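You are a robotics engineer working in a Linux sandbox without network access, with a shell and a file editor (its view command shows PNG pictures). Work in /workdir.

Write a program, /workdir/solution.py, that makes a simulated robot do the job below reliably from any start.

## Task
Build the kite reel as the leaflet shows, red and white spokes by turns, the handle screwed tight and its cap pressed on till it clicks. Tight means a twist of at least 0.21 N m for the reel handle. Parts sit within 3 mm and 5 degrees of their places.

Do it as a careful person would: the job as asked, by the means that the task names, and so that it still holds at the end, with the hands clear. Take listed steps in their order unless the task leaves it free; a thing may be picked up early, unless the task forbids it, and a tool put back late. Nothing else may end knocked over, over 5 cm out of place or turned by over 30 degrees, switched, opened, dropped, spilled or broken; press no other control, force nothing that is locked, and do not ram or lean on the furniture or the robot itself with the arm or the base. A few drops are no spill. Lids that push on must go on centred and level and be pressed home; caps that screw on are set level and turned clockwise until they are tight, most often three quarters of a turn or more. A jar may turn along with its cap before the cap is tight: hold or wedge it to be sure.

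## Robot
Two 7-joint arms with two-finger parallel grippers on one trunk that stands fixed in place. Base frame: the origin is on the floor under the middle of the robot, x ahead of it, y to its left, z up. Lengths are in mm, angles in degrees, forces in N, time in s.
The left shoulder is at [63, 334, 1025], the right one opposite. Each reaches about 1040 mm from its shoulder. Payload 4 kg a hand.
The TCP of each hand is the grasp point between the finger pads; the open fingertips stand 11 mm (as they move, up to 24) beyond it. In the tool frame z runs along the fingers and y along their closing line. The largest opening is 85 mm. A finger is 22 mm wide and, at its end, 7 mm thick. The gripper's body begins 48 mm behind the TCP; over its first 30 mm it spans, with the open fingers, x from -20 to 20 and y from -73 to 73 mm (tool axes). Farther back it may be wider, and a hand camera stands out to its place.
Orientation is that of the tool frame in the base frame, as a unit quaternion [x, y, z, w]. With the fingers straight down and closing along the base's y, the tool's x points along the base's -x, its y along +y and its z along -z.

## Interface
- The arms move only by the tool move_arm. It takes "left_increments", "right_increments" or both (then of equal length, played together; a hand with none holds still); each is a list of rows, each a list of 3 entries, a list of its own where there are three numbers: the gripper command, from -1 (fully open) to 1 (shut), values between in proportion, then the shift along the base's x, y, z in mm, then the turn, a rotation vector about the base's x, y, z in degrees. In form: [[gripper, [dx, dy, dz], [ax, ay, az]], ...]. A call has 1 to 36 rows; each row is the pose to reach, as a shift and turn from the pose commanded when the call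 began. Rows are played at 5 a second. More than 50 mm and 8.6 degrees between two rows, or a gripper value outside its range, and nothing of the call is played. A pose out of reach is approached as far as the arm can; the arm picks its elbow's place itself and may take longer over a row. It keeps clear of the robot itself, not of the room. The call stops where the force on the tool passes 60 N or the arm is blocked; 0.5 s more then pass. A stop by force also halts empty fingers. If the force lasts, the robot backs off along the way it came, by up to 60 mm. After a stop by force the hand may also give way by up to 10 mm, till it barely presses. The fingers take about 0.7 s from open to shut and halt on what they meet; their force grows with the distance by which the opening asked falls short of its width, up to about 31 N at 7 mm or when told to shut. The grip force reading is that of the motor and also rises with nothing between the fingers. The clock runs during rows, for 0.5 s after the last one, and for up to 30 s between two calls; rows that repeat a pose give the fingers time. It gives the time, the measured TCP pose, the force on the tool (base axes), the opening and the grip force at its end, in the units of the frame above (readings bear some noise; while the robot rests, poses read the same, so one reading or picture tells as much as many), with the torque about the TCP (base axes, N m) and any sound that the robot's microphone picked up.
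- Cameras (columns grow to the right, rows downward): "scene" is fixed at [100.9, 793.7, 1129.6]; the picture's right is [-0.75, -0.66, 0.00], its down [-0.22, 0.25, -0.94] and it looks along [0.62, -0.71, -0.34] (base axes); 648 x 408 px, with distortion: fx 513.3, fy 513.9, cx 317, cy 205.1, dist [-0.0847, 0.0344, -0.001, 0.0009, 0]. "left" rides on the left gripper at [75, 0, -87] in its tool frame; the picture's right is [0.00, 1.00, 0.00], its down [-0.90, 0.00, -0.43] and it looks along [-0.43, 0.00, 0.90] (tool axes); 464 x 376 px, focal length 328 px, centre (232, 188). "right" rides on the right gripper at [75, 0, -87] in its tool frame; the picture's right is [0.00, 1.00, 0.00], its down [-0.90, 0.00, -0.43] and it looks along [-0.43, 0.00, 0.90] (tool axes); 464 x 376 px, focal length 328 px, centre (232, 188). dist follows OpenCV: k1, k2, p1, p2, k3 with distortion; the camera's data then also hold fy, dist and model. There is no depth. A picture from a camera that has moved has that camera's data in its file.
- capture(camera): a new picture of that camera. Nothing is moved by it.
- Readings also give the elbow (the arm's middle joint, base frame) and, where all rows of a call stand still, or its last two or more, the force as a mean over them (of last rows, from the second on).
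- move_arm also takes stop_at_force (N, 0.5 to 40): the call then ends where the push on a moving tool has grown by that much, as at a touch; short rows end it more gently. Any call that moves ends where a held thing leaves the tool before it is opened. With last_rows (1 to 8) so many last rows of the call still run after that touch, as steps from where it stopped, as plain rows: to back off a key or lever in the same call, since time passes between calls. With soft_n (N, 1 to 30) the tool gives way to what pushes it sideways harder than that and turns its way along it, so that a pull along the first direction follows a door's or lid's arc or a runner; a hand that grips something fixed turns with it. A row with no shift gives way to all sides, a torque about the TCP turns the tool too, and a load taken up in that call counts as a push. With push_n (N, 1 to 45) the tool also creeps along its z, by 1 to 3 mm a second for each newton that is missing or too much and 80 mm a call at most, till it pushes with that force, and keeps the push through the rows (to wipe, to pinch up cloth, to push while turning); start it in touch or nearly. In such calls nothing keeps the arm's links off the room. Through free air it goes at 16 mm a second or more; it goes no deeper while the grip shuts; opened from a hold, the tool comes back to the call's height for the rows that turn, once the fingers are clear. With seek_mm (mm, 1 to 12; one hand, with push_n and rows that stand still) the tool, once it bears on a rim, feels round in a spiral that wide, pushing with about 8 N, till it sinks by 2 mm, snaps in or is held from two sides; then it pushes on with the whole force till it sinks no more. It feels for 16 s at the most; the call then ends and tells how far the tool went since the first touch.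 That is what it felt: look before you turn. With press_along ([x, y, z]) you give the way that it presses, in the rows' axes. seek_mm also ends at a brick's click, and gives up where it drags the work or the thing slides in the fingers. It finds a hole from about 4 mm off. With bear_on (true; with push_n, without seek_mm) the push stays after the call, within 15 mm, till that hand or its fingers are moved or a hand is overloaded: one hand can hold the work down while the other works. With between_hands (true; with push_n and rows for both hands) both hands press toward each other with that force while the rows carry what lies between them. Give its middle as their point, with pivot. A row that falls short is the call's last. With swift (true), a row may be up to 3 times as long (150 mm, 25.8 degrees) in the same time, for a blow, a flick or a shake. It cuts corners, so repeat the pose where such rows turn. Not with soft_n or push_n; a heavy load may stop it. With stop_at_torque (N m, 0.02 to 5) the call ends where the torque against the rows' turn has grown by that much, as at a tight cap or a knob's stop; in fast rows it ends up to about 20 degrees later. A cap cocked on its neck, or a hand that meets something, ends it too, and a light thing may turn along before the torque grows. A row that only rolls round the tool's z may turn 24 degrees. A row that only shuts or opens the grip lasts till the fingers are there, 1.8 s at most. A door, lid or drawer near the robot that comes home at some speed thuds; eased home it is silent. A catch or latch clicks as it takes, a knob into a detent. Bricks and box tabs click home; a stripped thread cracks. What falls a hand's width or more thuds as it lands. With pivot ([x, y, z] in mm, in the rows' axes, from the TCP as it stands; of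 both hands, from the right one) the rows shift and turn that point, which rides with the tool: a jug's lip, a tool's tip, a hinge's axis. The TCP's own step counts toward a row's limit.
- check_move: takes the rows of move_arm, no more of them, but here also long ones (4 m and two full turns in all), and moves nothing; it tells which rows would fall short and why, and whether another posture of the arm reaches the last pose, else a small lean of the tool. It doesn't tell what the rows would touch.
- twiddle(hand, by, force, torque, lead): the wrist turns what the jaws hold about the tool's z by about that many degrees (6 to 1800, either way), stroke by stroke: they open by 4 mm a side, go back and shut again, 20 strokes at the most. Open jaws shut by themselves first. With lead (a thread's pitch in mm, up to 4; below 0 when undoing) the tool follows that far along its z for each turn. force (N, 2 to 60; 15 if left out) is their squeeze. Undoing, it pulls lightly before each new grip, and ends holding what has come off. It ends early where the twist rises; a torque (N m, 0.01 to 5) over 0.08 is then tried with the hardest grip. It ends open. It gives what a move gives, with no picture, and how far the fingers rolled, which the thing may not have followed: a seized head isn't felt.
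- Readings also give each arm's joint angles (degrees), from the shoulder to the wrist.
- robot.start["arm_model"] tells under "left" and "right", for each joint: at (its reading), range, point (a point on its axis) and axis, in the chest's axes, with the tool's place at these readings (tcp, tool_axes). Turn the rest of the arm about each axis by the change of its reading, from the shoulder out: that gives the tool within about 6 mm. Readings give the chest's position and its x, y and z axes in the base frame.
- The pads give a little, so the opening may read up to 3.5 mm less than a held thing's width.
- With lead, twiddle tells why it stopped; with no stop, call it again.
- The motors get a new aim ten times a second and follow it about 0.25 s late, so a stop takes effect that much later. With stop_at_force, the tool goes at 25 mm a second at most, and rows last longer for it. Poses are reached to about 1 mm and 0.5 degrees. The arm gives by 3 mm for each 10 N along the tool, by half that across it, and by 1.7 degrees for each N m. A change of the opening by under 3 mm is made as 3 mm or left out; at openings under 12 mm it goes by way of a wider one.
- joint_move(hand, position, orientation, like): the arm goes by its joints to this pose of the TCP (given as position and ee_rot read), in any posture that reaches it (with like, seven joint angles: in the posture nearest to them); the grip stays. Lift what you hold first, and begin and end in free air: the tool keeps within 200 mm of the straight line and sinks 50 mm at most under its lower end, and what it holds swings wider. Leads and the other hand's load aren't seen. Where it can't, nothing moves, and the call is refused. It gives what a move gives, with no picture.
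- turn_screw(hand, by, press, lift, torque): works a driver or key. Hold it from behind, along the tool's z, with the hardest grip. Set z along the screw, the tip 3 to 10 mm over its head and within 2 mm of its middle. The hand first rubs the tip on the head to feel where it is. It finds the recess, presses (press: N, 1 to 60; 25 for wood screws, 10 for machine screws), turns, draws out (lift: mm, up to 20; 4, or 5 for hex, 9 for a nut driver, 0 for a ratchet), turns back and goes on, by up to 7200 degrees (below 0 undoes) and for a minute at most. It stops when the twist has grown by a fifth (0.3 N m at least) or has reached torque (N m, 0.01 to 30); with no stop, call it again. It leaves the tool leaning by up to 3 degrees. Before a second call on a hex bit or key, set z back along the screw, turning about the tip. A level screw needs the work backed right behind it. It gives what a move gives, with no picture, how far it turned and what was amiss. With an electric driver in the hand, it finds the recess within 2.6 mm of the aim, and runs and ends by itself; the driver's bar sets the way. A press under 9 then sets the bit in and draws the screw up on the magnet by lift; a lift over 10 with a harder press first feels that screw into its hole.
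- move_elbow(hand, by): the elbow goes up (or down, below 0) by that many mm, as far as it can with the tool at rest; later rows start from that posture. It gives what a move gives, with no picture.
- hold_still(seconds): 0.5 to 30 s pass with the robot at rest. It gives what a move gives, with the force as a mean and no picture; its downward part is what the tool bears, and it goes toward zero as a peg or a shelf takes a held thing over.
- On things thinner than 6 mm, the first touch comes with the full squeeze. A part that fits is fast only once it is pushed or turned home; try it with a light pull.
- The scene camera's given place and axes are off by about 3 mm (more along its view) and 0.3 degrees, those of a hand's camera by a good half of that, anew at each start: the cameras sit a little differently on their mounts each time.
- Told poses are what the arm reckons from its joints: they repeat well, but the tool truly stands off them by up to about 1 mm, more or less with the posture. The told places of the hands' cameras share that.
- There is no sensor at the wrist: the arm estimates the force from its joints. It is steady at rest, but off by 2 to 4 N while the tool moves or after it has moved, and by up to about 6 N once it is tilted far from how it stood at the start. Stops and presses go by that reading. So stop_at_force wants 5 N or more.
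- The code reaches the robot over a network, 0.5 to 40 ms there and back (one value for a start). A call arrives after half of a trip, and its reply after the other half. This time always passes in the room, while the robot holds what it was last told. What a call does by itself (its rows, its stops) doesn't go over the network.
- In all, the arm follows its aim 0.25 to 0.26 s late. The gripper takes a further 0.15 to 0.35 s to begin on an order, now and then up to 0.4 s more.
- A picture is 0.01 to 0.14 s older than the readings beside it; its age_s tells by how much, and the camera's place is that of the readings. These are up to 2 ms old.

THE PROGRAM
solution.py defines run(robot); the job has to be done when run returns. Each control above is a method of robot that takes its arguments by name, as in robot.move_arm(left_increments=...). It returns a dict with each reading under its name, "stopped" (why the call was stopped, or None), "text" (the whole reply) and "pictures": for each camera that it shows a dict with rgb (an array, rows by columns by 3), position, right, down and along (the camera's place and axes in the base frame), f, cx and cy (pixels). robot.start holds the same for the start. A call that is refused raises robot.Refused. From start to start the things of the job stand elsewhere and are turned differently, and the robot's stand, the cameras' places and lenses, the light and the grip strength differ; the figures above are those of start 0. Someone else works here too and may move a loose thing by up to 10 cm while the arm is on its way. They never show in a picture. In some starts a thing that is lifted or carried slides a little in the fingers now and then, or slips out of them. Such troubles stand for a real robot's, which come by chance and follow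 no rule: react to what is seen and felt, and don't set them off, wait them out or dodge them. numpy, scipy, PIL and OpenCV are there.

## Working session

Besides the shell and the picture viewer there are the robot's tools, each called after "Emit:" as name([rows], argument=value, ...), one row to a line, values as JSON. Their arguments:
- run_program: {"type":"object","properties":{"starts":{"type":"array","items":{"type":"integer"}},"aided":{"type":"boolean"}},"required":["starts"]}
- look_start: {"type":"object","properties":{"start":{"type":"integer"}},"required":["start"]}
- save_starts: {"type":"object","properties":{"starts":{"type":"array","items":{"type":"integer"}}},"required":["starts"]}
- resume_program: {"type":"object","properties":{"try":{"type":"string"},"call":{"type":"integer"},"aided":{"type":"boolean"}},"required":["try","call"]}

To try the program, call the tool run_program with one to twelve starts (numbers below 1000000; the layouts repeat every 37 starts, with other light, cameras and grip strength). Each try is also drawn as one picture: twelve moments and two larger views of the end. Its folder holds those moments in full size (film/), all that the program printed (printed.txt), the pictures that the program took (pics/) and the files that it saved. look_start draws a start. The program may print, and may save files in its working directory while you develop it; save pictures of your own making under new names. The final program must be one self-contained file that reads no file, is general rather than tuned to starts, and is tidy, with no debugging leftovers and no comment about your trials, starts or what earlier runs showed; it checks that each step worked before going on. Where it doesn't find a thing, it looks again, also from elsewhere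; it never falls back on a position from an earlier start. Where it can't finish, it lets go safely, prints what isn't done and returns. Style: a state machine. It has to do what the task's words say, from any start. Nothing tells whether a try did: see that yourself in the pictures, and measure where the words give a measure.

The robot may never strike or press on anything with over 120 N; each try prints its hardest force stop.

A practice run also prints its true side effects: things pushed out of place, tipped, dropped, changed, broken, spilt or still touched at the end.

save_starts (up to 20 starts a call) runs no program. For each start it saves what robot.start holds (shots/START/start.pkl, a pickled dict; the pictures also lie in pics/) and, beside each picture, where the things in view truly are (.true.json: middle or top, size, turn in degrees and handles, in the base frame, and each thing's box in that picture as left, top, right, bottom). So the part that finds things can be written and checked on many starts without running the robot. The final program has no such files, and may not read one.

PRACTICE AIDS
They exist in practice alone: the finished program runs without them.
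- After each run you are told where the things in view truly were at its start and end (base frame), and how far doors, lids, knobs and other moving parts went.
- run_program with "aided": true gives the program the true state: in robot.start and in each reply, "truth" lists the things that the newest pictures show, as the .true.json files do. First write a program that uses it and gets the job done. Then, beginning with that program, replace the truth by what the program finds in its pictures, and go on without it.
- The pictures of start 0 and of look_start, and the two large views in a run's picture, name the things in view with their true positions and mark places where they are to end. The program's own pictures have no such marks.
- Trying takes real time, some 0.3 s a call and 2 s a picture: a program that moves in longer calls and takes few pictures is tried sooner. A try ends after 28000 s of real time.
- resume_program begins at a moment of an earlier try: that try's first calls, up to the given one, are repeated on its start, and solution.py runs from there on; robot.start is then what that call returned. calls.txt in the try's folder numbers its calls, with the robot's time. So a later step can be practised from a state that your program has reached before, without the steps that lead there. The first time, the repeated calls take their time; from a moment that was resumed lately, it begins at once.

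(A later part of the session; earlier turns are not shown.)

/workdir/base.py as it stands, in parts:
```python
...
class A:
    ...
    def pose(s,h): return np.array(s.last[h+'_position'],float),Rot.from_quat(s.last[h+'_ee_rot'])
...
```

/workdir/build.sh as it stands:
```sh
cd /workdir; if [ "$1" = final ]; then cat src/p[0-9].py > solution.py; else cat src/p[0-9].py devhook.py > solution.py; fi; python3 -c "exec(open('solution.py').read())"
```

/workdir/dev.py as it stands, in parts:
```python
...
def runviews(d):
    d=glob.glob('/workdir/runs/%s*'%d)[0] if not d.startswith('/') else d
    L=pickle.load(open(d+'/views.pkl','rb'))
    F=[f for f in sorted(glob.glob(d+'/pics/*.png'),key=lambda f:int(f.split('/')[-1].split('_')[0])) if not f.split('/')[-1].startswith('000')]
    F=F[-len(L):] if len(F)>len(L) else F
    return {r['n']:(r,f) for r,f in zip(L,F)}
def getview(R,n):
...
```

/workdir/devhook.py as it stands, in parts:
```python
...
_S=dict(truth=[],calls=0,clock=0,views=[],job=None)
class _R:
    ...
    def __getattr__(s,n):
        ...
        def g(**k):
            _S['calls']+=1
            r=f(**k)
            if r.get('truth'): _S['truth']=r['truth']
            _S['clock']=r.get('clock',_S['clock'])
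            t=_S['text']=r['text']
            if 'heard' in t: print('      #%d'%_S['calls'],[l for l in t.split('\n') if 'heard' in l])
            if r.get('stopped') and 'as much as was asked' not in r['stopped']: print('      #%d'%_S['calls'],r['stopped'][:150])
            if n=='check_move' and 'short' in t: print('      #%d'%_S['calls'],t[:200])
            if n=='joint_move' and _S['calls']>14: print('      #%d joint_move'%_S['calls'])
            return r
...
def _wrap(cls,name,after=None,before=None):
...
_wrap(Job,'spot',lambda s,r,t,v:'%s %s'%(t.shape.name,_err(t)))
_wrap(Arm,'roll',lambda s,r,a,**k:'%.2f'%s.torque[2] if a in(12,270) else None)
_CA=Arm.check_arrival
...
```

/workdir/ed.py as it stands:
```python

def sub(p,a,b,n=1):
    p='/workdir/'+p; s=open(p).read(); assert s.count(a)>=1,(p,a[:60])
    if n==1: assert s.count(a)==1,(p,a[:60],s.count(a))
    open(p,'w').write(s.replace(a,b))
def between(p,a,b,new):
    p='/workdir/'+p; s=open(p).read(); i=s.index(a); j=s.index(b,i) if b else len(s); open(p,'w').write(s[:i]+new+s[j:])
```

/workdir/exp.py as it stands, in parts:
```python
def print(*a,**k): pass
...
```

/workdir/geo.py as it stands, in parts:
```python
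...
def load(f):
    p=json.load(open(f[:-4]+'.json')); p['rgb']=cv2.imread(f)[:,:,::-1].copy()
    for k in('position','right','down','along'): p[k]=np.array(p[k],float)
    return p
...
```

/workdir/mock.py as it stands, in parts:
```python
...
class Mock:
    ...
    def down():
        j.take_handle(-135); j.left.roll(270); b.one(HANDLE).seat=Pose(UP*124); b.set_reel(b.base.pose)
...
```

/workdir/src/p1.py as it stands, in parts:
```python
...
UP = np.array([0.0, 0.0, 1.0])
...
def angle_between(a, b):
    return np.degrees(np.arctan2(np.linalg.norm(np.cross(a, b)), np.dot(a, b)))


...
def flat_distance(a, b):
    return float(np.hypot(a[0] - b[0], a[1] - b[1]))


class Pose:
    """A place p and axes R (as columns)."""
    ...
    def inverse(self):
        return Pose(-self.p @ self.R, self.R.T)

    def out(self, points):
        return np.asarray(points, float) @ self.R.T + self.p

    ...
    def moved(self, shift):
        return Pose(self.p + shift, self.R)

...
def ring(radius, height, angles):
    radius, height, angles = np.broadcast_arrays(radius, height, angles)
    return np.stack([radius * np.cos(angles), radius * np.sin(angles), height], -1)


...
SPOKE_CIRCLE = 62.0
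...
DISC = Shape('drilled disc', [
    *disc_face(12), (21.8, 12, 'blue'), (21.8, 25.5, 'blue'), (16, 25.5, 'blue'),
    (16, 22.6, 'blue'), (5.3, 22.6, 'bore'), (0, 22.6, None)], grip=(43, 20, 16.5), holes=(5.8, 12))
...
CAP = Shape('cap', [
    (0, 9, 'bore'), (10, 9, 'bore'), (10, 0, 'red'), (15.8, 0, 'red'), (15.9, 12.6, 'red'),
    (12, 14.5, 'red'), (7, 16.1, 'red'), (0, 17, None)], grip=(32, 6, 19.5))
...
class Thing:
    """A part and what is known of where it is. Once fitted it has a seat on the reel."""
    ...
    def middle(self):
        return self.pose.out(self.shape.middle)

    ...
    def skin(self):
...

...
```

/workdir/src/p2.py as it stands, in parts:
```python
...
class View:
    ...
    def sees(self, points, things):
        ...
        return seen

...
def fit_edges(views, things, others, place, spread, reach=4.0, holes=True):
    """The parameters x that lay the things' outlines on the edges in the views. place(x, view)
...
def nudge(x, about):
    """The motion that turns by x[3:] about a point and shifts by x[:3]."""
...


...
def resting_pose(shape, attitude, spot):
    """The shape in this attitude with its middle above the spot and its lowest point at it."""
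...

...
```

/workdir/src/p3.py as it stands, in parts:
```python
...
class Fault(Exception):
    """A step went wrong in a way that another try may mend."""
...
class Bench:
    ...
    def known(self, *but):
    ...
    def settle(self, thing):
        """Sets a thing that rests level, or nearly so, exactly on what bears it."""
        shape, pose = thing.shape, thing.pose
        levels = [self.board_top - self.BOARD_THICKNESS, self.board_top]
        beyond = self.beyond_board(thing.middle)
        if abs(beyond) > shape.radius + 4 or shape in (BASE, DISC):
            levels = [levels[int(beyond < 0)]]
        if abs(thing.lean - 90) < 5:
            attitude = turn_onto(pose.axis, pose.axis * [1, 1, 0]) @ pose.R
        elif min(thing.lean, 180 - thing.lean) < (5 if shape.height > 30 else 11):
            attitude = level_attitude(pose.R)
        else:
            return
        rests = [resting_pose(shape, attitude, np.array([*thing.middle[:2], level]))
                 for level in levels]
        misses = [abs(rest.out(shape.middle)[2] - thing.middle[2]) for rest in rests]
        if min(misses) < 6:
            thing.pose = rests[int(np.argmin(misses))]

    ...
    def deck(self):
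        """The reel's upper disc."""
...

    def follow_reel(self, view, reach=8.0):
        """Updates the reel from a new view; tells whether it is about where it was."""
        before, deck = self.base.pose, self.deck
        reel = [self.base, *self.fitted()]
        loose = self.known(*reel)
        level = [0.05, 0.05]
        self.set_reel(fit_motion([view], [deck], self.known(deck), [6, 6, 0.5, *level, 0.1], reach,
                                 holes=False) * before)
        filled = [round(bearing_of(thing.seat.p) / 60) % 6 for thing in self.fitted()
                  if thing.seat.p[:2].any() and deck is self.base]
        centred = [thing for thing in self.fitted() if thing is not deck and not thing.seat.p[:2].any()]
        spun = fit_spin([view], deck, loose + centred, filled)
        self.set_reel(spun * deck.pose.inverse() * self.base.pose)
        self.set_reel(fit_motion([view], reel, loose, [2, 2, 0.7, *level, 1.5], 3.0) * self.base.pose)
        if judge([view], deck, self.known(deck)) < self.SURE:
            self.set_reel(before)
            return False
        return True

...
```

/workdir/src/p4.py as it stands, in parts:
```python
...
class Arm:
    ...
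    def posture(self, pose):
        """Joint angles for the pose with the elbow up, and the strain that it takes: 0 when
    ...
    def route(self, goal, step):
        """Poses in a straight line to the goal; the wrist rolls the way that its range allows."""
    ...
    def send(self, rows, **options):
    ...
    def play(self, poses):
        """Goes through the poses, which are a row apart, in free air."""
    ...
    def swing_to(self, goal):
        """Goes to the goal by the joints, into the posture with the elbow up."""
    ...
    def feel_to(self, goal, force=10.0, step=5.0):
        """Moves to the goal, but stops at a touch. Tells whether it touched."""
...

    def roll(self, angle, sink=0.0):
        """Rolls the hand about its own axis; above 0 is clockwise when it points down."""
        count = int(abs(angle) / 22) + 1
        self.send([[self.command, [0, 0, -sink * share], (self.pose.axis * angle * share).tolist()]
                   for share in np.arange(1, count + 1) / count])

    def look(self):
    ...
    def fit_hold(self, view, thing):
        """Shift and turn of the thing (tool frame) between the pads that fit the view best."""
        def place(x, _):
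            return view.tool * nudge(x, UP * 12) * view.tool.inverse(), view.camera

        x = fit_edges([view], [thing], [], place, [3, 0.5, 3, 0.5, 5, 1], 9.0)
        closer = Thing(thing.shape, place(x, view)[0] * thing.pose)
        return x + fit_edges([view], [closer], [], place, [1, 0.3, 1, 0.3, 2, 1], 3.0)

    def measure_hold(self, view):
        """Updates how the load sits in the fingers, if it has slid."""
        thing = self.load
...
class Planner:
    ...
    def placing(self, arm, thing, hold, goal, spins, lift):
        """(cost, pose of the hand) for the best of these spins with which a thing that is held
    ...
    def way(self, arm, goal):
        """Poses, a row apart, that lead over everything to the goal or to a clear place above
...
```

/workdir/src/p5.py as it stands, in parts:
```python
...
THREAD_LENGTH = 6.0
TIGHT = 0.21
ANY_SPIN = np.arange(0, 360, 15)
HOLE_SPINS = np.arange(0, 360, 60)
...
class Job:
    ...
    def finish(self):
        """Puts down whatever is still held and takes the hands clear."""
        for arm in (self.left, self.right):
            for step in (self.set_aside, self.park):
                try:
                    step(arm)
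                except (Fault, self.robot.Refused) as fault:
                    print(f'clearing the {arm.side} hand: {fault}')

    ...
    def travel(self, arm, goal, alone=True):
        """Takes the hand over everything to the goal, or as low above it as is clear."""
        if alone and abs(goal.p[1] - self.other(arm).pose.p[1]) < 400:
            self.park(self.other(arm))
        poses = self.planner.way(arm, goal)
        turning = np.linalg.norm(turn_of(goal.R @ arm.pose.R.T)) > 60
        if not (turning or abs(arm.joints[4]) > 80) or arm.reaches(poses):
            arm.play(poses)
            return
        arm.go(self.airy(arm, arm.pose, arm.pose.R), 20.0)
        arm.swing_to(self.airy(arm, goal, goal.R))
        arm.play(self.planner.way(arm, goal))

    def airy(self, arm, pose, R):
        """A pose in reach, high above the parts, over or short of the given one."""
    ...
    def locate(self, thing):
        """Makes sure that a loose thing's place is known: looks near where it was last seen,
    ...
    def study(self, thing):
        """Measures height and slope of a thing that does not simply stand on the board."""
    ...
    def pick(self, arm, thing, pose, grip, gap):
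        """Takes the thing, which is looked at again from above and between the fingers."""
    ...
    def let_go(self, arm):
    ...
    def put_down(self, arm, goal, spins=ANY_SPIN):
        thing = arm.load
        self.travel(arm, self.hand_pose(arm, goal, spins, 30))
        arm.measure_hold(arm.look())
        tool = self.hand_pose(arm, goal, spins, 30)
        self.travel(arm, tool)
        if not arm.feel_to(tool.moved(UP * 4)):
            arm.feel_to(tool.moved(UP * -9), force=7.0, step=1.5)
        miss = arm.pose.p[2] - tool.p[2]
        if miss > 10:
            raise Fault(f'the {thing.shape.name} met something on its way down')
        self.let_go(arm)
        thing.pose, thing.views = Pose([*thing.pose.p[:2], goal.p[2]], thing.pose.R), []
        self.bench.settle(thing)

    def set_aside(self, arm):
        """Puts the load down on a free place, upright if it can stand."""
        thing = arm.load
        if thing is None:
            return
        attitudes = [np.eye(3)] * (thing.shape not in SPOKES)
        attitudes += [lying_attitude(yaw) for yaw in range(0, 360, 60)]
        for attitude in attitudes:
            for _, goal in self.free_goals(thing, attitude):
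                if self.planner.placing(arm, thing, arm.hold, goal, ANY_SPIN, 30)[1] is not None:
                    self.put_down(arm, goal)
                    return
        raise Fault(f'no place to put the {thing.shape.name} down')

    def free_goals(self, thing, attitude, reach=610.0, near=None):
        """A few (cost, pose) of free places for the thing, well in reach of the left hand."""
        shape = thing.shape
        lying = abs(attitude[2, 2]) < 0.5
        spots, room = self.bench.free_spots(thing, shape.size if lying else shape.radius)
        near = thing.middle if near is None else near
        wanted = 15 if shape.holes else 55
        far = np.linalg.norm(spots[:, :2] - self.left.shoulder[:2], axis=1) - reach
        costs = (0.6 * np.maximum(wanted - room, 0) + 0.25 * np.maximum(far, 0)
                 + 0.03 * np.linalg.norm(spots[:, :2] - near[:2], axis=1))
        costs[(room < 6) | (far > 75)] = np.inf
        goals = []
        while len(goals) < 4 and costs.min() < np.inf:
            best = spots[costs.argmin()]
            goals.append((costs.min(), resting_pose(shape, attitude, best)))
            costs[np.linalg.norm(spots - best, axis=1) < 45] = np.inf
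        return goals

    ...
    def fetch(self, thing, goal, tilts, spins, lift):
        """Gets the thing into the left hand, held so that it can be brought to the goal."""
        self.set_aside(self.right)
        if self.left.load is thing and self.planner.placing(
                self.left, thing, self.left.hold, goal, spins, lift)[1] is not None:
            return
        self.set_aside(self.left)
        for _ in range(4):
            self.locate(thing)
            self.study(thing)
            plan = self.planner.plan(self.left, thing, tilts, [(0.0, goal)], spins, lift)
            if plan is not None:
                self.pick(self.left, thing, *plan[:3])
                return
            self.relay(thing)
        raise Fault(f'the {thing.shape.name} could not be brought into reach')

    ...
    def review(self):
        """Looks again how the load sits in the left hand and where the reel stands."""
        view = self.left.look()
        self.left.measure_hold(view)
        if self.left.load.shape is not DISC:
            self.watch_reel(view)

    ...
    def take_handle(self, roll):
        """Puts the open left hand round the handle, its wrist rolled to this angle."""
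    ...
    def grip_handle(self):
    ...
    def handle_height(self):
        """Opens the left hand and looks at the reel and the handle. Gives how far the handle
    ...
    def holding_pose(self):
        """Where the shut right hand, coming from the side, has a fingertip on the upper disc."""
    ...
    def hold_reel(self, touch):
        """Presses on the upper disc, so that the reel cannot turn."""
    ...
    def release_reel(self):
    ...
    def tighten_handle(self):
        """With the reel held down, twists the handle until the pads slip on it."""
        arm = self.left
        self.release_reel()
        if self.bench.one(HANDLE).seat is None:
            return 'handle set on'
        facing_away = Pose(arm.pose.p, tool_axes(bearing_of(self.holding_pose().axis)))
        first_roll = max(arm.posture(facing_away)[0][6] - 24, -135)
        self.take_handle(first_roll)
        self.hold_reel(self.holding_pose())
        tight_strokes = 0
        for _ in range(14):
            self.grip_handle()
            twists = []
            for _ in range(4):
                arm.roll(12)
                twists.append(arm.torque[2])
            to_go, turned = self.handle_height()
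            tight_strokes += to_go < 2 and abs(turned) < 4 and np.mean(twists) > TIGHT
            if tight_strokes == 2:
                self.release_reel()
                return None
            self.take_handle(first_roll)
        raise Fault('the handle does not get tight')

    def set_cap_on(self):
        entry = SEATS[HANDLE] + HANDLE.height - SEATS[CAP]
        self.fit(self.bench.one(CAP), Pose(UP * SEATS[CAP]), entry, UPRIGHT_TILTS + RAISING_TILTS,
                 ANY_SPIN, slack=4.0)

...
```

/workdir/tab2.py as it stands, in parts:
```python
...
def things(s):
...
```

```bash
cd /workdir; cat > e1.py <<'E'
from ed import *
sub('src/p4.py','''        """Shift and turn of the thing (tool frame) between the pads that fit the view best."""
        def place(x, _):
            return view.tool * nudge(x, UP * 12) * view.tool.inverse(), view.camera

        x = fit_edges([view], [thing], [], place, [3, 0.5, 3, 0.5, 5, 1], 9.0)
        closer = Thing(thing.shape, place(x, view)[0] * thing.pose)
        return x + fit_edges([view], [closer], [], place, [1, 0.3, 1, 0.3, 2, 1], 3.0)
''','''        """Shift and turn of the thing (tool frame) between the pads that fit the view best.
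        The cap's round top does not show its tilt."""
        def place(x, _):
            return view.tool * nudge(x, UP * 12) * view.tool.inverse(), view.camera

        tilt = 0.2 if thing.shape is CAP else 5.0
        x = fit_edges([view], [thing], [], place, [3, 0.5, 3, 0.5, tilt, 1], 9.0)
        closer = Thing(thing.shape, place(x, view)[0] * thing.pose)
        return x + fit_edges([view], [closer], [], place, [1, 0.3, 1, 0.3, 0.4 * tilt, 1], 3.0)
''')
sub('src/p4.py','''    def roll(self, angle, sink=0.0):
        """Rolls the hand about its own axis; above 0 is clockwise when it points down."""
        count = int(abs(angle) / 22) + 1
        self.send([[self.command, [0, 0, -sink * share], (self.pose.axis * angle * share).tolist()]
                   for share in np.arange(1, count + 1) / count])
''','''    def roll(self, angle, sink=0.0, step=22.0, **options):
        """Rolls the hand about its own axis; above 0 is clockwise when it points down."""
        count = int(abs(angle) / step) + 1
        self.send([[self.command, [0, 0, -sink * share], (self.pose.axis * angle * share).tolist()]
                   for share in np.arange(1, count + 1) / count], **options)

    def twist(self, angle, step, torque):
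        """Rolls clockwise, but stops at this torque. Tells whether it met that."""
        self.roll(angle, step=step, stop_at_torque=torque)
        return 'torque' in self.stopped
''')
sub('src/p3.py',"(5 if shape.height > 30 else 11)","(5 if shape.height > 30 else 15)")
sub('src/p5.py','''        arm.swing_to(self.airy(arm, goal, goal.R))
        arm.play(self.planner.way(arm, goal))
''','''        above = self.airy(arm, goal, goal.R)
        try:
            arm.swing_to(above)
        except self.robot.Refused:
            stages = arm.route(above, 25.0)
            for stage in stages[::-5][::-1]:
                arm.swing_to(stage)
        arm.play(self.planner.way(arm, goal))
''')
between('src/p5.py',"        first_roll = max(arm.posture","    def set_cap_on",'''        first_roll = np.clip(arm.posture(facing_away)[0][6] - 50, -135, 0)
        self.take_handle(first_roll)
        self.hold_reel(self.holding_pose())
        tight_strokes = 0
        for _ in range(10):
            self.grip_handle()
            tight = arm.twist(41, 6.0, TIGHT + 0.08)
            if not (tight and arm.twist(35, 6.0, FIRM)):
                arm.twist(65, 22.0, FIRM)
            to_go, turned = self.handle_height()
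            tight_strokes += tight and to_go < 2 and abs(turned) < 4
            if tight_strokes == 2:
                self.release_reel()
                return None
            self.take_handle(first_roll)
        raise Fault('the handle does not get tight')

''')
sub('src/p5.py','''        """With the reel held down, twists the handle until the pads slip on it."""''','''        """With the reel held down, twists the handle slowly to feel that it is tight, then
        on until it is firm or the pads slip on it."""''')
sub('src/p5.py',"TIGHT = 0.21\n","TIGHT, FIRM = 0.21, 0.48\n")
sub('devhook.py',"""_wrap(Arm,'roll',lambda s,r,a,**k:'%.2f'%s.torque[2] if a in(12,270) else None)""","""_wrap(Arm,'twist',lambda s,r,*a:'%s %s J7 %.0f T %.2f'%(a,r,s.joints[6],s.torque[2]))
_wrap(Job,'grip_handle',lambda s,r:'J7 %.0f grip %s'%(s.left.joints[6],re.search(r'left_gripper_force: *([-\\d.]+)',_S['text']).group(1)) if s.state=='handle tight' else None)""")
sub('devhook.py',"and 'as much as was asked' not in r['stopped']","and 'as much as was asked' not in r['stopped'] and 'amount asked' not in r['stopped']")
E
python3 e1.py; cat mock.py | head -80
```

```text
# kinematic dry run of the planning on the true layouts (no pictures)
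exec(open('/workdir/dev.py').read())
class Refused(Exception): pass
class Mock:
    Refused=Refused
    def __init__(s,n):
        s.start=pickle.load(open('/workdir/shots/%d/start.pkl'%n,'rb')); s.st=dict(s.start); s.rows=0; s.bad=[]
    def set(s,side,pose,cmd=None):
        arm=getattr(s.job,side); j,strain=arm.posture(pose)
        if strain==np.inf: s.bad.append((s.job.state,side,pose.p.round().tolist(),j.round().tolist()))
        s.st[side+'_position']=pose.p; s.st[side+'_ee_rot']=Rotation.from_matrix(pose.R).as_quat(); s.st[side+'_joint angles']=j*arm.senses
    def move_arm(s,**k):
        side='left' if 'left_increments' in k else 'right'; arm=getattr(s.job,side); rows=k[side+'_increments']
        assert len(rows)<=36
        prev=[0,[0,0,0],[0,0,0]]
        for r in rows:
            d=np.linalg.norm(np.subtract(r[1],prev[1])); tv=turn_of(turn(r[2])@turn(prev[2]).T); a=np.linalg.norm(tv)
            assert d<=50 and (a<=8.6 or (a<24 and abs(unit(tv)@arm.pose.axis)>.999)),(d,a)
            prev=r; s.set(side,Pose(arm.pose.p+r[1],turn(r[2])@arm.pose.R))
        s.rows+=len(rows)+2.5
        s.st[side+'_finger_gap']=(1-rows[-1][0])/2*85.3 if rows[-1][0]<1 else s.width
        return dict(s.st,text='',stopped=None)
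    def check_move(s,**k): return dict(text='ok')
    def joint_move(s,hand,position,orientation,like):
        s.set(hand,Pose(position,Rotation.from_quat(orientation).as_matrix())); return dict(s.st,text='',stopped=None)
def layout(n):
    T={}
    for f in glob.glob('/workdir/shots/%d/**/*.true.json'%n,recursive=True):
        d=json.load(open(f))
        for t in (d if isinstance(d,list) else d['things']): T[(t['name'],round(t['centre'][1]/24) if 'spoke' in t['name'] else 0)]=t
    return list(T.values())
def make(n,log=True):
    m=Mock(n); j=m.job=Job(m); b=j.bench; T=layout(n)
    for t in T:
        if t['name'] in SH:
            th=next((x for x in b.things if x.shape is SH[t['name']] and x.pose is None),None)
            if th is None: continue
            th.pose=truething(t).pose
    b.place_board()
    for a in (j.left,j.right): a.swing_to(j.parking(a))
    return m,j,b
Arm.look=lambda s:None; Arm.measure_hold=lambda s,v:None; Bench.follow=lambda *a,**k:True; Bench.follow_reel=lambda *a,**k:True
Job.seat_miss=lambda *a:0.; Bench.refine=lambda s,t,p,v,f:(1,p)
_pick=Job.pick
def pick(s,arm,t,*a):
    s.robot.width=t.shape.width; _pick(s,arm,t,*a); s.robot.log.append('%s:%s(%.0f)'%(arm.side[0],t.shape.name.split()[-1] if t.shape is not BASE else 'BASE',angle_between(arm.pose.axis,-UP))+(str(arm.joints[3:].round()) if t.shape is HANDLE and arm.side=='right' else ''))
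Job.pick=pick
_lg=Job.let_go
def lg(s,arm):
    if arm.side=='right': s.robot.log.append('r>'+str(arm.joints[3:].round()))
    _lg(s,arm)
Job.let_go=lg
_hr=Job.hold_reel
def hr(s,t):
    s.robot.log.append('rhold%.0f'%bearing_of(t.axis)+str(s.right.posture(t)[0][3:].round())); _hr(s,t)
Job.hold_reel=hr
if __name__=='__main__':
  for n in map(int,sys.argv[1:]):
    t0=time.time(); m,j,b=make(n); m.log=[]
    miss=[t.shape.name for t in b.things if t.pose is None]
    if miss: print(n,'missing',miss); continue
    def down():
        j.take_handle(-135); j.left.roll(270); b.one(HANDLE).seat=Pose(UP*124); b.set_reel(b.base.pose)
    def tight():
        arm=j.left; m.width=0
        try: j.tighten_handle()
        except Fault: pass
        j.release_reel()
    def press():
        try: m.width=0; j.press_cap()
        except Fault: pass
    j.steps['handle run down']=down; j.steps['handle tight']=tight; j.steps['cap pressed home']=press; j.state='disc with axle'; j.TRIES=1
    j.run()
    print(n,'t=%.0f cpu=%.0f'%(m.rows/5,time.time()-t0),b.base.pose.p.round(),' '.join(x for x in m.log if x[0]=='r' or not x.endswith('(0)') or 'BASE' in x))
    seen=set()
    for x in m.bad:
        if x[:2] not in seen: seen.add(x[:2]); print('    out of reach',x)
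```

```bash
cd /workdir; grep -n -B3 -A8 "left the tool\|slipped" runs/02[23]_start*/printed.txt | cut -c1-230 | head -90
```

```text
runs/023_start39/printed.txt-50-== white spoke 3 #147 t=252 real=576
runs/023_start39/printed.txt-51-   #153 follow white spoke 0.50 err[ 0.6  0.3 -1.2] lean 0.2/0
runs/023_start39/printed.txt-52-   #154 pick left white spoke at [645.6 446.8 820.9] tilt 0 J7 -28 gap 17.1 hold [-0.5 -0.  77.3] err[ 0.5  0.7 -1.2] lean 0.2/0
runs/023_start39/printed.txt:53:      #155 stopped in row 14 (left hand): the held thing left the tool; the commanded pose is now the measured one
runs/023_start39/printed.txt:54:white spoke 3: the white spoke slipped out of the left hand
runs/023_start39/printed.txt-55-== white spoke 3 #155 t=268 real=611
runs/023_start39/printed.txt-56-   #160 spot white spoke err[  1.1  -3.  -11.1] lean 90.0/89
runs/023_start39/printed.txt-57-   #165 study white spoke err[ 1.  -3.  -4.8] lean 91.4/89
runs/023_start39/printed.txt-58-   #173 pick left white spoke at [639.2 256.4 784.3] tilt 1 J7 -103 gap 17.5 hold [-63.4   0.   20.8] err[-0.2 -0.  -0.2] lean 90.8/90
runs/023_start39/printed.txt-59-   #176 measure_hold x [ 0.6  0.1 -0.8 -0.   0.7 -0.3] judge 0.58 -> 0.64 hold [-63.4   0.   20.8] err[ 0.4  0.4 -0.1] lean 89.9/90
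runs/023_start39/printed.txt-60-   #180 put_down [569.2 270.9 773.4] [505.1 270.3 752.9]
runs/023_start39/printed.txt-61-   #185 study white spoke err[ 0.4 -0.8 -0.1] lean 90.0/90
runs/023_start39/printed.txt-62-   #192 pick left white spoke at [580.1 270.5 771. ] tilt 28 J7 -18 gap 17.5 hold [-55.9  -0.   50.4] err[ 1.2  0.4 -0.1] lean 90.0/90
--
runs/023_start39/printed.txt-73-   #223 seat_miss drilled disc 0.93 [ 0. -0. -0.]
runs/023_start39/printed.txt-74-== ball bearing #223 t=370 real=857
runs/023_start39/printed.txt-75-   #231 pick left ball bearing at [547.5 387.9 769.1] tilt 0 J7 -58 gap 29.6 hold [ 0.4 -0.  24.9] err[ 0.9  0.3 -0.3] lean 0.2/0
runs/023_start39/printed.txt:76:      #233 stopped in row 12 (left hand): the held thing left the tool; the commanded pose is now the measured one
runs/023_start39/printed.txt:77:ball bearing: the ball bearing slipped out of the left hand
runs/023_start39/printed.txt-78-== ball bearing #234 t=385 real=888
runs/023_start39/printed.txt-79-   #239 spot ball bearing err[ 1.1 -0.1  0.5] lean 0.0/0
runs/023_start39/printed.txt-80-   #245 follow ball bearing 0.02 err[  9.1 -61.2   0.5] lean 0.0/0
runs/023_start39/printed.txt-81-ball bearing: the ball bearing is not between the fingers
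runs/023_start39/printed.txt-82-== ball bearing #246 t=408 real=932
runs/023_start39/printed.txt-83-   #251 spot ball bearing err[ 1.1 -1.   0.5] lean 0.0/0
runs/023_start39/printed.txt-84-   #258 pick left ball bearing at [587.5 304.1 769.5] tilt 0 J7 -20 gap 29.6 hold [-0.3 -0.  25.4] err[ 1.2  0.2 -0.4] lean 0.2/0
runs/023_start39/printed.txt-85-   #260 measure_hold x [ 0.4 -0.  -0.8 -0.1  1.4  0. ] judge 0.74 -> 0.74 hold [-0.3 -0.  25.4] err[ 1.2  0.  -0.2] lean 0.3/1
```

```bash
cd /workdir; sed -n 50,72p runs/023_start39/printed.txt | cut -c1-230; grep -n "left the tool\|slipped" runs/*/printed.txt | cut -c1-160; python3 - <<'E'
from dev import *
for r in ('023_start37','027_start42','027_start55','027_start83'):
    R=runviews(r); out=[]
    for n in sorted(R):
        v,b=getview(R,n)
        if v.rec['load'] is None or b.base.pose is None or flat_distance(v.tool.p,b.base.pose.p)>130: continue
        rim=b.deck.pose.out(ring(62,b.deck.shape.holes[1]+1,np.arange(24)*np.pi/12))
        out.append('%s %.2f'%(b.things[v.rec['load']].shape.name.split()[-1],v.sees(rim,b.known(b.deck)).mean()))
    print(r,' '.join(out))
E
```

```text
== white spoke 3 #147 t=252 real=576
   #153 follow white spoke 0.50 err[ 0.6  0.3 -1.2] lean 0.2/0
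   #154 pick left white spoke at [645.6 446.8 820.9] tilt 0 J7 -28 gap 17.1 hold [-0.5 -0.  77.3] err[ 0.5  0.7 -1.2] lean 0.2/0
      #155 stopped in row 14 (left hand): the held thing left the tool; the commanded pose is now the measured one
white spoke 3: the white spoke slipped out of the left hand
== white spoke 3 #155 t=268 real=611
   #160 spot white spoke err[  1.1  -3.  -11.1] lean 90.0/89
   #165 study white spoke err[ 1.  -3.  -4.8] lean 91.4/89
   #173 pick left white spoke at [639.2 256.4 784.3] tilt 1 J7 -103 gap 17.5 hold [-63.4   0.   20.8] err[-0.2 -0.  -0.2] lean 90.8/90
   #176 measure_hold x [ 0.6  0.1 -0.8 -0.   0.7 -0.3] judge 0.58 -> 0.64 hold [-63.4   0.   20.8] err[ 0.4  0.4 -0.1] lean 89.9/90
   #180 put_down [569.2 270.9 773.4] [505.1 270.3 752.9]
   #185 study white spoke err[ 0.4 -0.8 -0.1] lean 90.0/90
   #192 pick left white spoke at [580.1 270.5 771. ] tilt 28 J7 -18 gap 17.5 hold [-55.9  -0.   50.4] err[ 1.2  0.4 -0.1] lean 90.0/90
   #195 measure_hold x [ 0.5 -0.1  0.8  0.   0.2  0.1] judge 0.50 -> 0.81 hold [-55.3  -0.3  51.4] err[0.3 0.1 0.9] lean 0.2/180
   #195 follow_reel True 0.78 [637.  119.3 744.3] -29.6 err[ 1.   1.3 -0.2] lean 0.0/0 spin -0.6
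   #199 insert depth 0.8 F [-3.   1.4  5.1]
   #203 follow_reel True 0.84 [637.3 118.  744.1] -29.5 err[ 1.3 -0.  -0.4] lean 0.0/0 spin -0.5
   #203 seat_miss white spoke 0.84 [ 0.2  0.  -0.8]
== drilled disc #203 t=339 real=777
   #210 pick left drilled disc at [637.4 -84.7 780.6] tilt 12 J7 -12 gap 43.7 hold [-4.4 -0.  36.3] err[ 0.9 -0.8 -0.1] lean 0.5/0 spin -0.6
   #212 measure_hold x [-0.2 -0.  -0.2 -0.4 -0.  -0. ] judge 0.66 -> 0.73 hold [-4.4 -0.  36.3] err[1.2 0.5 0.1] lean 0.3/1 spin 0.5
   #220 insert depth 0.1 F [-1.1  0.5  1.4]
   #223 follow_reel True 0.93 [637.2 117.7 744.1] -29.7 err[ 1.2 -0.3 -0.4] lean 0.0/0 spin -0.7
runs/012_start0/printed.txt:44:302.0 right [573.8, -297.6, 899.7] F [-0.2, 1.7, 1.1] T [-0.3, 0.0, 0.11] gap 0.0 24.7 heard: thud stopped in row 3 (right hand):
runs/023_start39/printed.txt:53:      #155 stopped in row 14 (left hand): the held thing left the tool; the commanded pose is now the measured one
runs/023_start39/printed.txt:54:white spoke 3: the white spoke slipped out of the left hand
runs/023_start39/printed.txt:76:      #233 stopped in row 12 (left hand): the held thing left the tool; the commanded pose is now the measured one
runs/023_start39/printed.txt:77:ball bearing: the ball bearing slipped out of the left hand
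023_start37 hub 0.88 spoke 0.71 spoke 0.71 spoke 0.67 spoke 0.42 spoke 0.50 spoke 0.46 disc 0.00 bearing 0.83 collar 0.79
027_start42 hub 0.88 spoke 0.58 spoke 0.79 spoke 0.71 spoke 0.33 spoke 0.54 spoke 0.38 disc 0.00 bearing 0.83 collar 0.83 handle 0.88 cap 0.88
027_start55 hub 0.88 spoke 0.54 spoke 0.79 spoke 0.75 spoke 0.42 spoke 0.54 spoke 0.33 disc 0.00 bearing 0.83 collar 0.83 handle 0.83 cap 0.79
027_start83 hub 0.00 hub 0.00 hub 0.00 hub 0.00 spoke 0.71 spoke 0.79 spoke 0.75 spoke 0.42 spoke 0.54 spoke 0.38 disc 0.00 bearing 0.83 collar 0.83 handle 0.88 cap 0.88
```

```bash
cd /workdir; cat > e1.py <<'E'
from ed import *
sub('src/p3.py','''    def follow_reel(self, view, reach=8.0):''','''    def shows_reel(self, view):
        """Whether enough of the upper disc should be in the view to tell the reel's place."""
        circle = ring(SPOKE_CIRCLE, self.deck.shape.holes[1] + 1, np.arange(24) * np.pi / 12)
        return view.sees(self.deck.pose.out(circle), self.known(self.deck)).mean() > 0.2

    def follow_reel(self, view, reach=8.0):''')
sub('src/p5.py',"        if self.left.load.shape is not DISC:\n","        if self.bench.shows_reel(view):\n")
sub('src/p5.py','''        if self.left.load is thing and self.planner.placing(
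                self.left, thing, self.left.hold, goal, spins, lift)[1] is not None:
            return
        self.set_aside(self.left)
        for _ in range(4):
            self.locate(thing)
            self.study(thing)
            plan = self.planner.plan(self.left, thing, tilts, [(0.0, goal)], spins, lift)
            if plan is not None:
                self.pick(self.left, thing, *plan[:3])
                return
''','''        if (arm.load is thing and angle_between(arm.hold.axis, -UP) < np.abs(tilts).max() + 15
                and self.planner.placing(arm, thing, arm.hold, goal, spins, lift)[1] is not None):
            return
        self.set_aside(arm)
        for _ in range(4):
            self.locate(thing)
            self.study(thing)
            plan = self.planner.plan(arm, thing, tilts, [(0.0, goal)], spins, lift)
            if plan is not None:
                self.pick(arm, thing, *plan[:3])
                return
''')
sub('src/p5.py','''brought to the goal."""
        self.set_aside(self.right)
''','''brought to the goal."""
        arm = self.left
        self.set_aside(self.right)
''')
sub('src/p5.py','''        thing.pose, thing.views = Pose([*thing.pose.p[:2], goal.p[2]], thing.pose.R), []
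        self.bench.settle(thing)
''','''        spot = np.array([*thing.middle[:2], self.bench.board_top])
        thing.pose, thing.views = resting_pose(thing.shape, thing.pose.R, spot), []
        self.bench.settle(thing)
''')
sub('src/p5.py','''        """Puts the load down on a free place, upright if it can stand."""''','''        """Puts the load down on a free place, upright if it can stand, and if need be with
        the fingertips touching down first."""''')
sub('src/p5.py','''        for attitude in attitudes:
            for _, goal in self.free_goals(thing, attitude):
                if self''','''        for attitude, above in itertools.product(attitudes + [thing.pose.R], (0, 9)):
            for _, goal in self.free_goals(thing, attitude):
                goal = goal.moved(UP * above)
                if self''')
sub('src/p5.py','''    def free_goals(self''','''    def set_down_here(self, arm):
        """Lowers the load straight down until it touches, and lets go of it."""
        if arm.load is not None:
            arm.feel_to(arm.pose.moved(UP * (self.bench.board_top - 15 - arm.load.skin[:, 2].min())))
            self.let_go(arm)

    def free_goals(self''')
sub('src/p5.py',"for step in (self.set_aside, self.park):","for step in (self.set_aside, self.set_down_here, self.park):")
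E
python3 e1.py; sh build.sh; python3 mock.py 2 10 14 15 19 20 3 22 25 30 33 35 2>&1 | cut -c1-250
```

```text
Traceback (most recent call last):
  File "/workdir/mock.py", line 73, in <module>
    j.run()
    ~~~~~^^
  File "<string>", line 1211, in run
  File "<string>", line 1722, in fit_hub
  File "<string>", line 1726, in fit_on_axle
  File "<string>", line 1694, in fit
  File "<string>", line 1635, in insert
  File "<string>", line 1606, in line_up
  File "<string>", line 1595, in review
  File "<string>", line 794, in shows_reel
AttributeError: 'NoneType' object has no attribute 'sees'
```

```bash
cd /workdir; sed -i 's/^Job.seat_miss=/Bench.shows_reel=lambda *a:True; Job.seat_miss=/' mock.py; python3 mock.py 2 10 14 15 19 20 3 22 25 30 33 35 2>&1 | grep -v "^the kite" | cut -c1-250
```

```text
2 t=422 cpu=25 [638. 119. 744.] l:disc(12) r:handle(14)[  66.   16.   60. -110.] r>[59. 54. 88. 44.] rhold98[61. 56. 67. 66.] r:cap(0) r>[75. -0. 50. 23.]
10 t=427 cpu=25 [632. 109. 744.] l:disc(25) r:handle(28)[  83.   35.   53. -122.] r>[63. 53. 88. 42.] rhold98[64. 57. 66. 65.] r:cap(24) r>[80. -0. 48. 20.]
14 t=429 cpu=24 [629. 117. 744.] l:hub(12) l:disc(12) r:handle(28)[  72.   35.   55. -111.] r>[64. 53. 87. 41.] rhold99[63. 56. 67. 65.] r:cap(0) r>[81. -0. 47. 23.]
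15 t=384 cpu=20 [683. 228. 744.] l:hub(12) r:handle(28)[ 57.  32.  46. -73.] r>[64. 66. 74. 49.] rhold92[45. 56. 61. 83.] l:cap(12)
19 t=419 cpu=24 [644. 121. 744.] l:disc(25) r:handle(28)[ 90.  48.  25. -83.] r>[58. 54. 88. 45.] rhold98[59. 56. 67. 68.] r:cap(0) r>[76. -0. 50. 24.]
20 t=385 cpu=22 [638. 130. 744.] l:disc(25) r:handle(28)[ 51. -26.  77. 125.] r>[ 77. -61.  77. -37.] rhold99[59. 56. 67. 68.] l:cap(12)
3 t=431 cpu=24 [638. 120. 744.] l:disc(25) r:handle(28)[ 92. -48.  21.  78.] r>[60. 54. 88. 43.] rhold98[60. 56. 67. 67.] r:cap(0) r>[77. -0. 50. 20.]
22 t=448 cpu=24 [670. 130. 744.] l:BASE(0) r:handle(28)[ 54. -26.  76. 126.] r>[ 54. -51.  93. -44.] rhold97[51. 55. 69. 72.] r:cap(0) r>[77. -0. 49. 14.]
25 t=474 cpu=24 [647. 171. 744.] l:BASE(0) l:hub(12) r:handle(0)[ 44.  -0.  69. -66.] r>[ 78.  -0.  49. -86.] r:handle(28)[ 71. -30.  63. 125.] r>[ 56. -51.  92. -44.] rhold101[48. 54. 70. 74.] r:cap(0) r>[78. -0. 49. -6.]
30 t=434 cpu=19 [634. 130. 744.] l:BASE(12) l:disc(12) r:handle(28)[ 48. -16.  87. 149.] r>[61. 54. 88. 43.] rhold99[60. 56. 67. 67.] l:cap(12)
33 t=435 cpu=25 [619. 110. 744.] l:BASE(12) l:disc(12) r:handle(28)[ 65. -30.  65. 121.] r>[62. 53. 88. 42.] rhold99[66. 57. 66. 63.] r:cap(0) r>[79. -0. 48. 15.]
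35 t=436 cpu=26 [634. 130. 744.] l:BASE(0) l:disc(12) r:handle(28)[  36.   25.   85. -124.] r>[60. 54. 88. 43.] rhold99[59. 56. 67. 67.] r:cap(0) r>[77. -0. 49. 26.]
```

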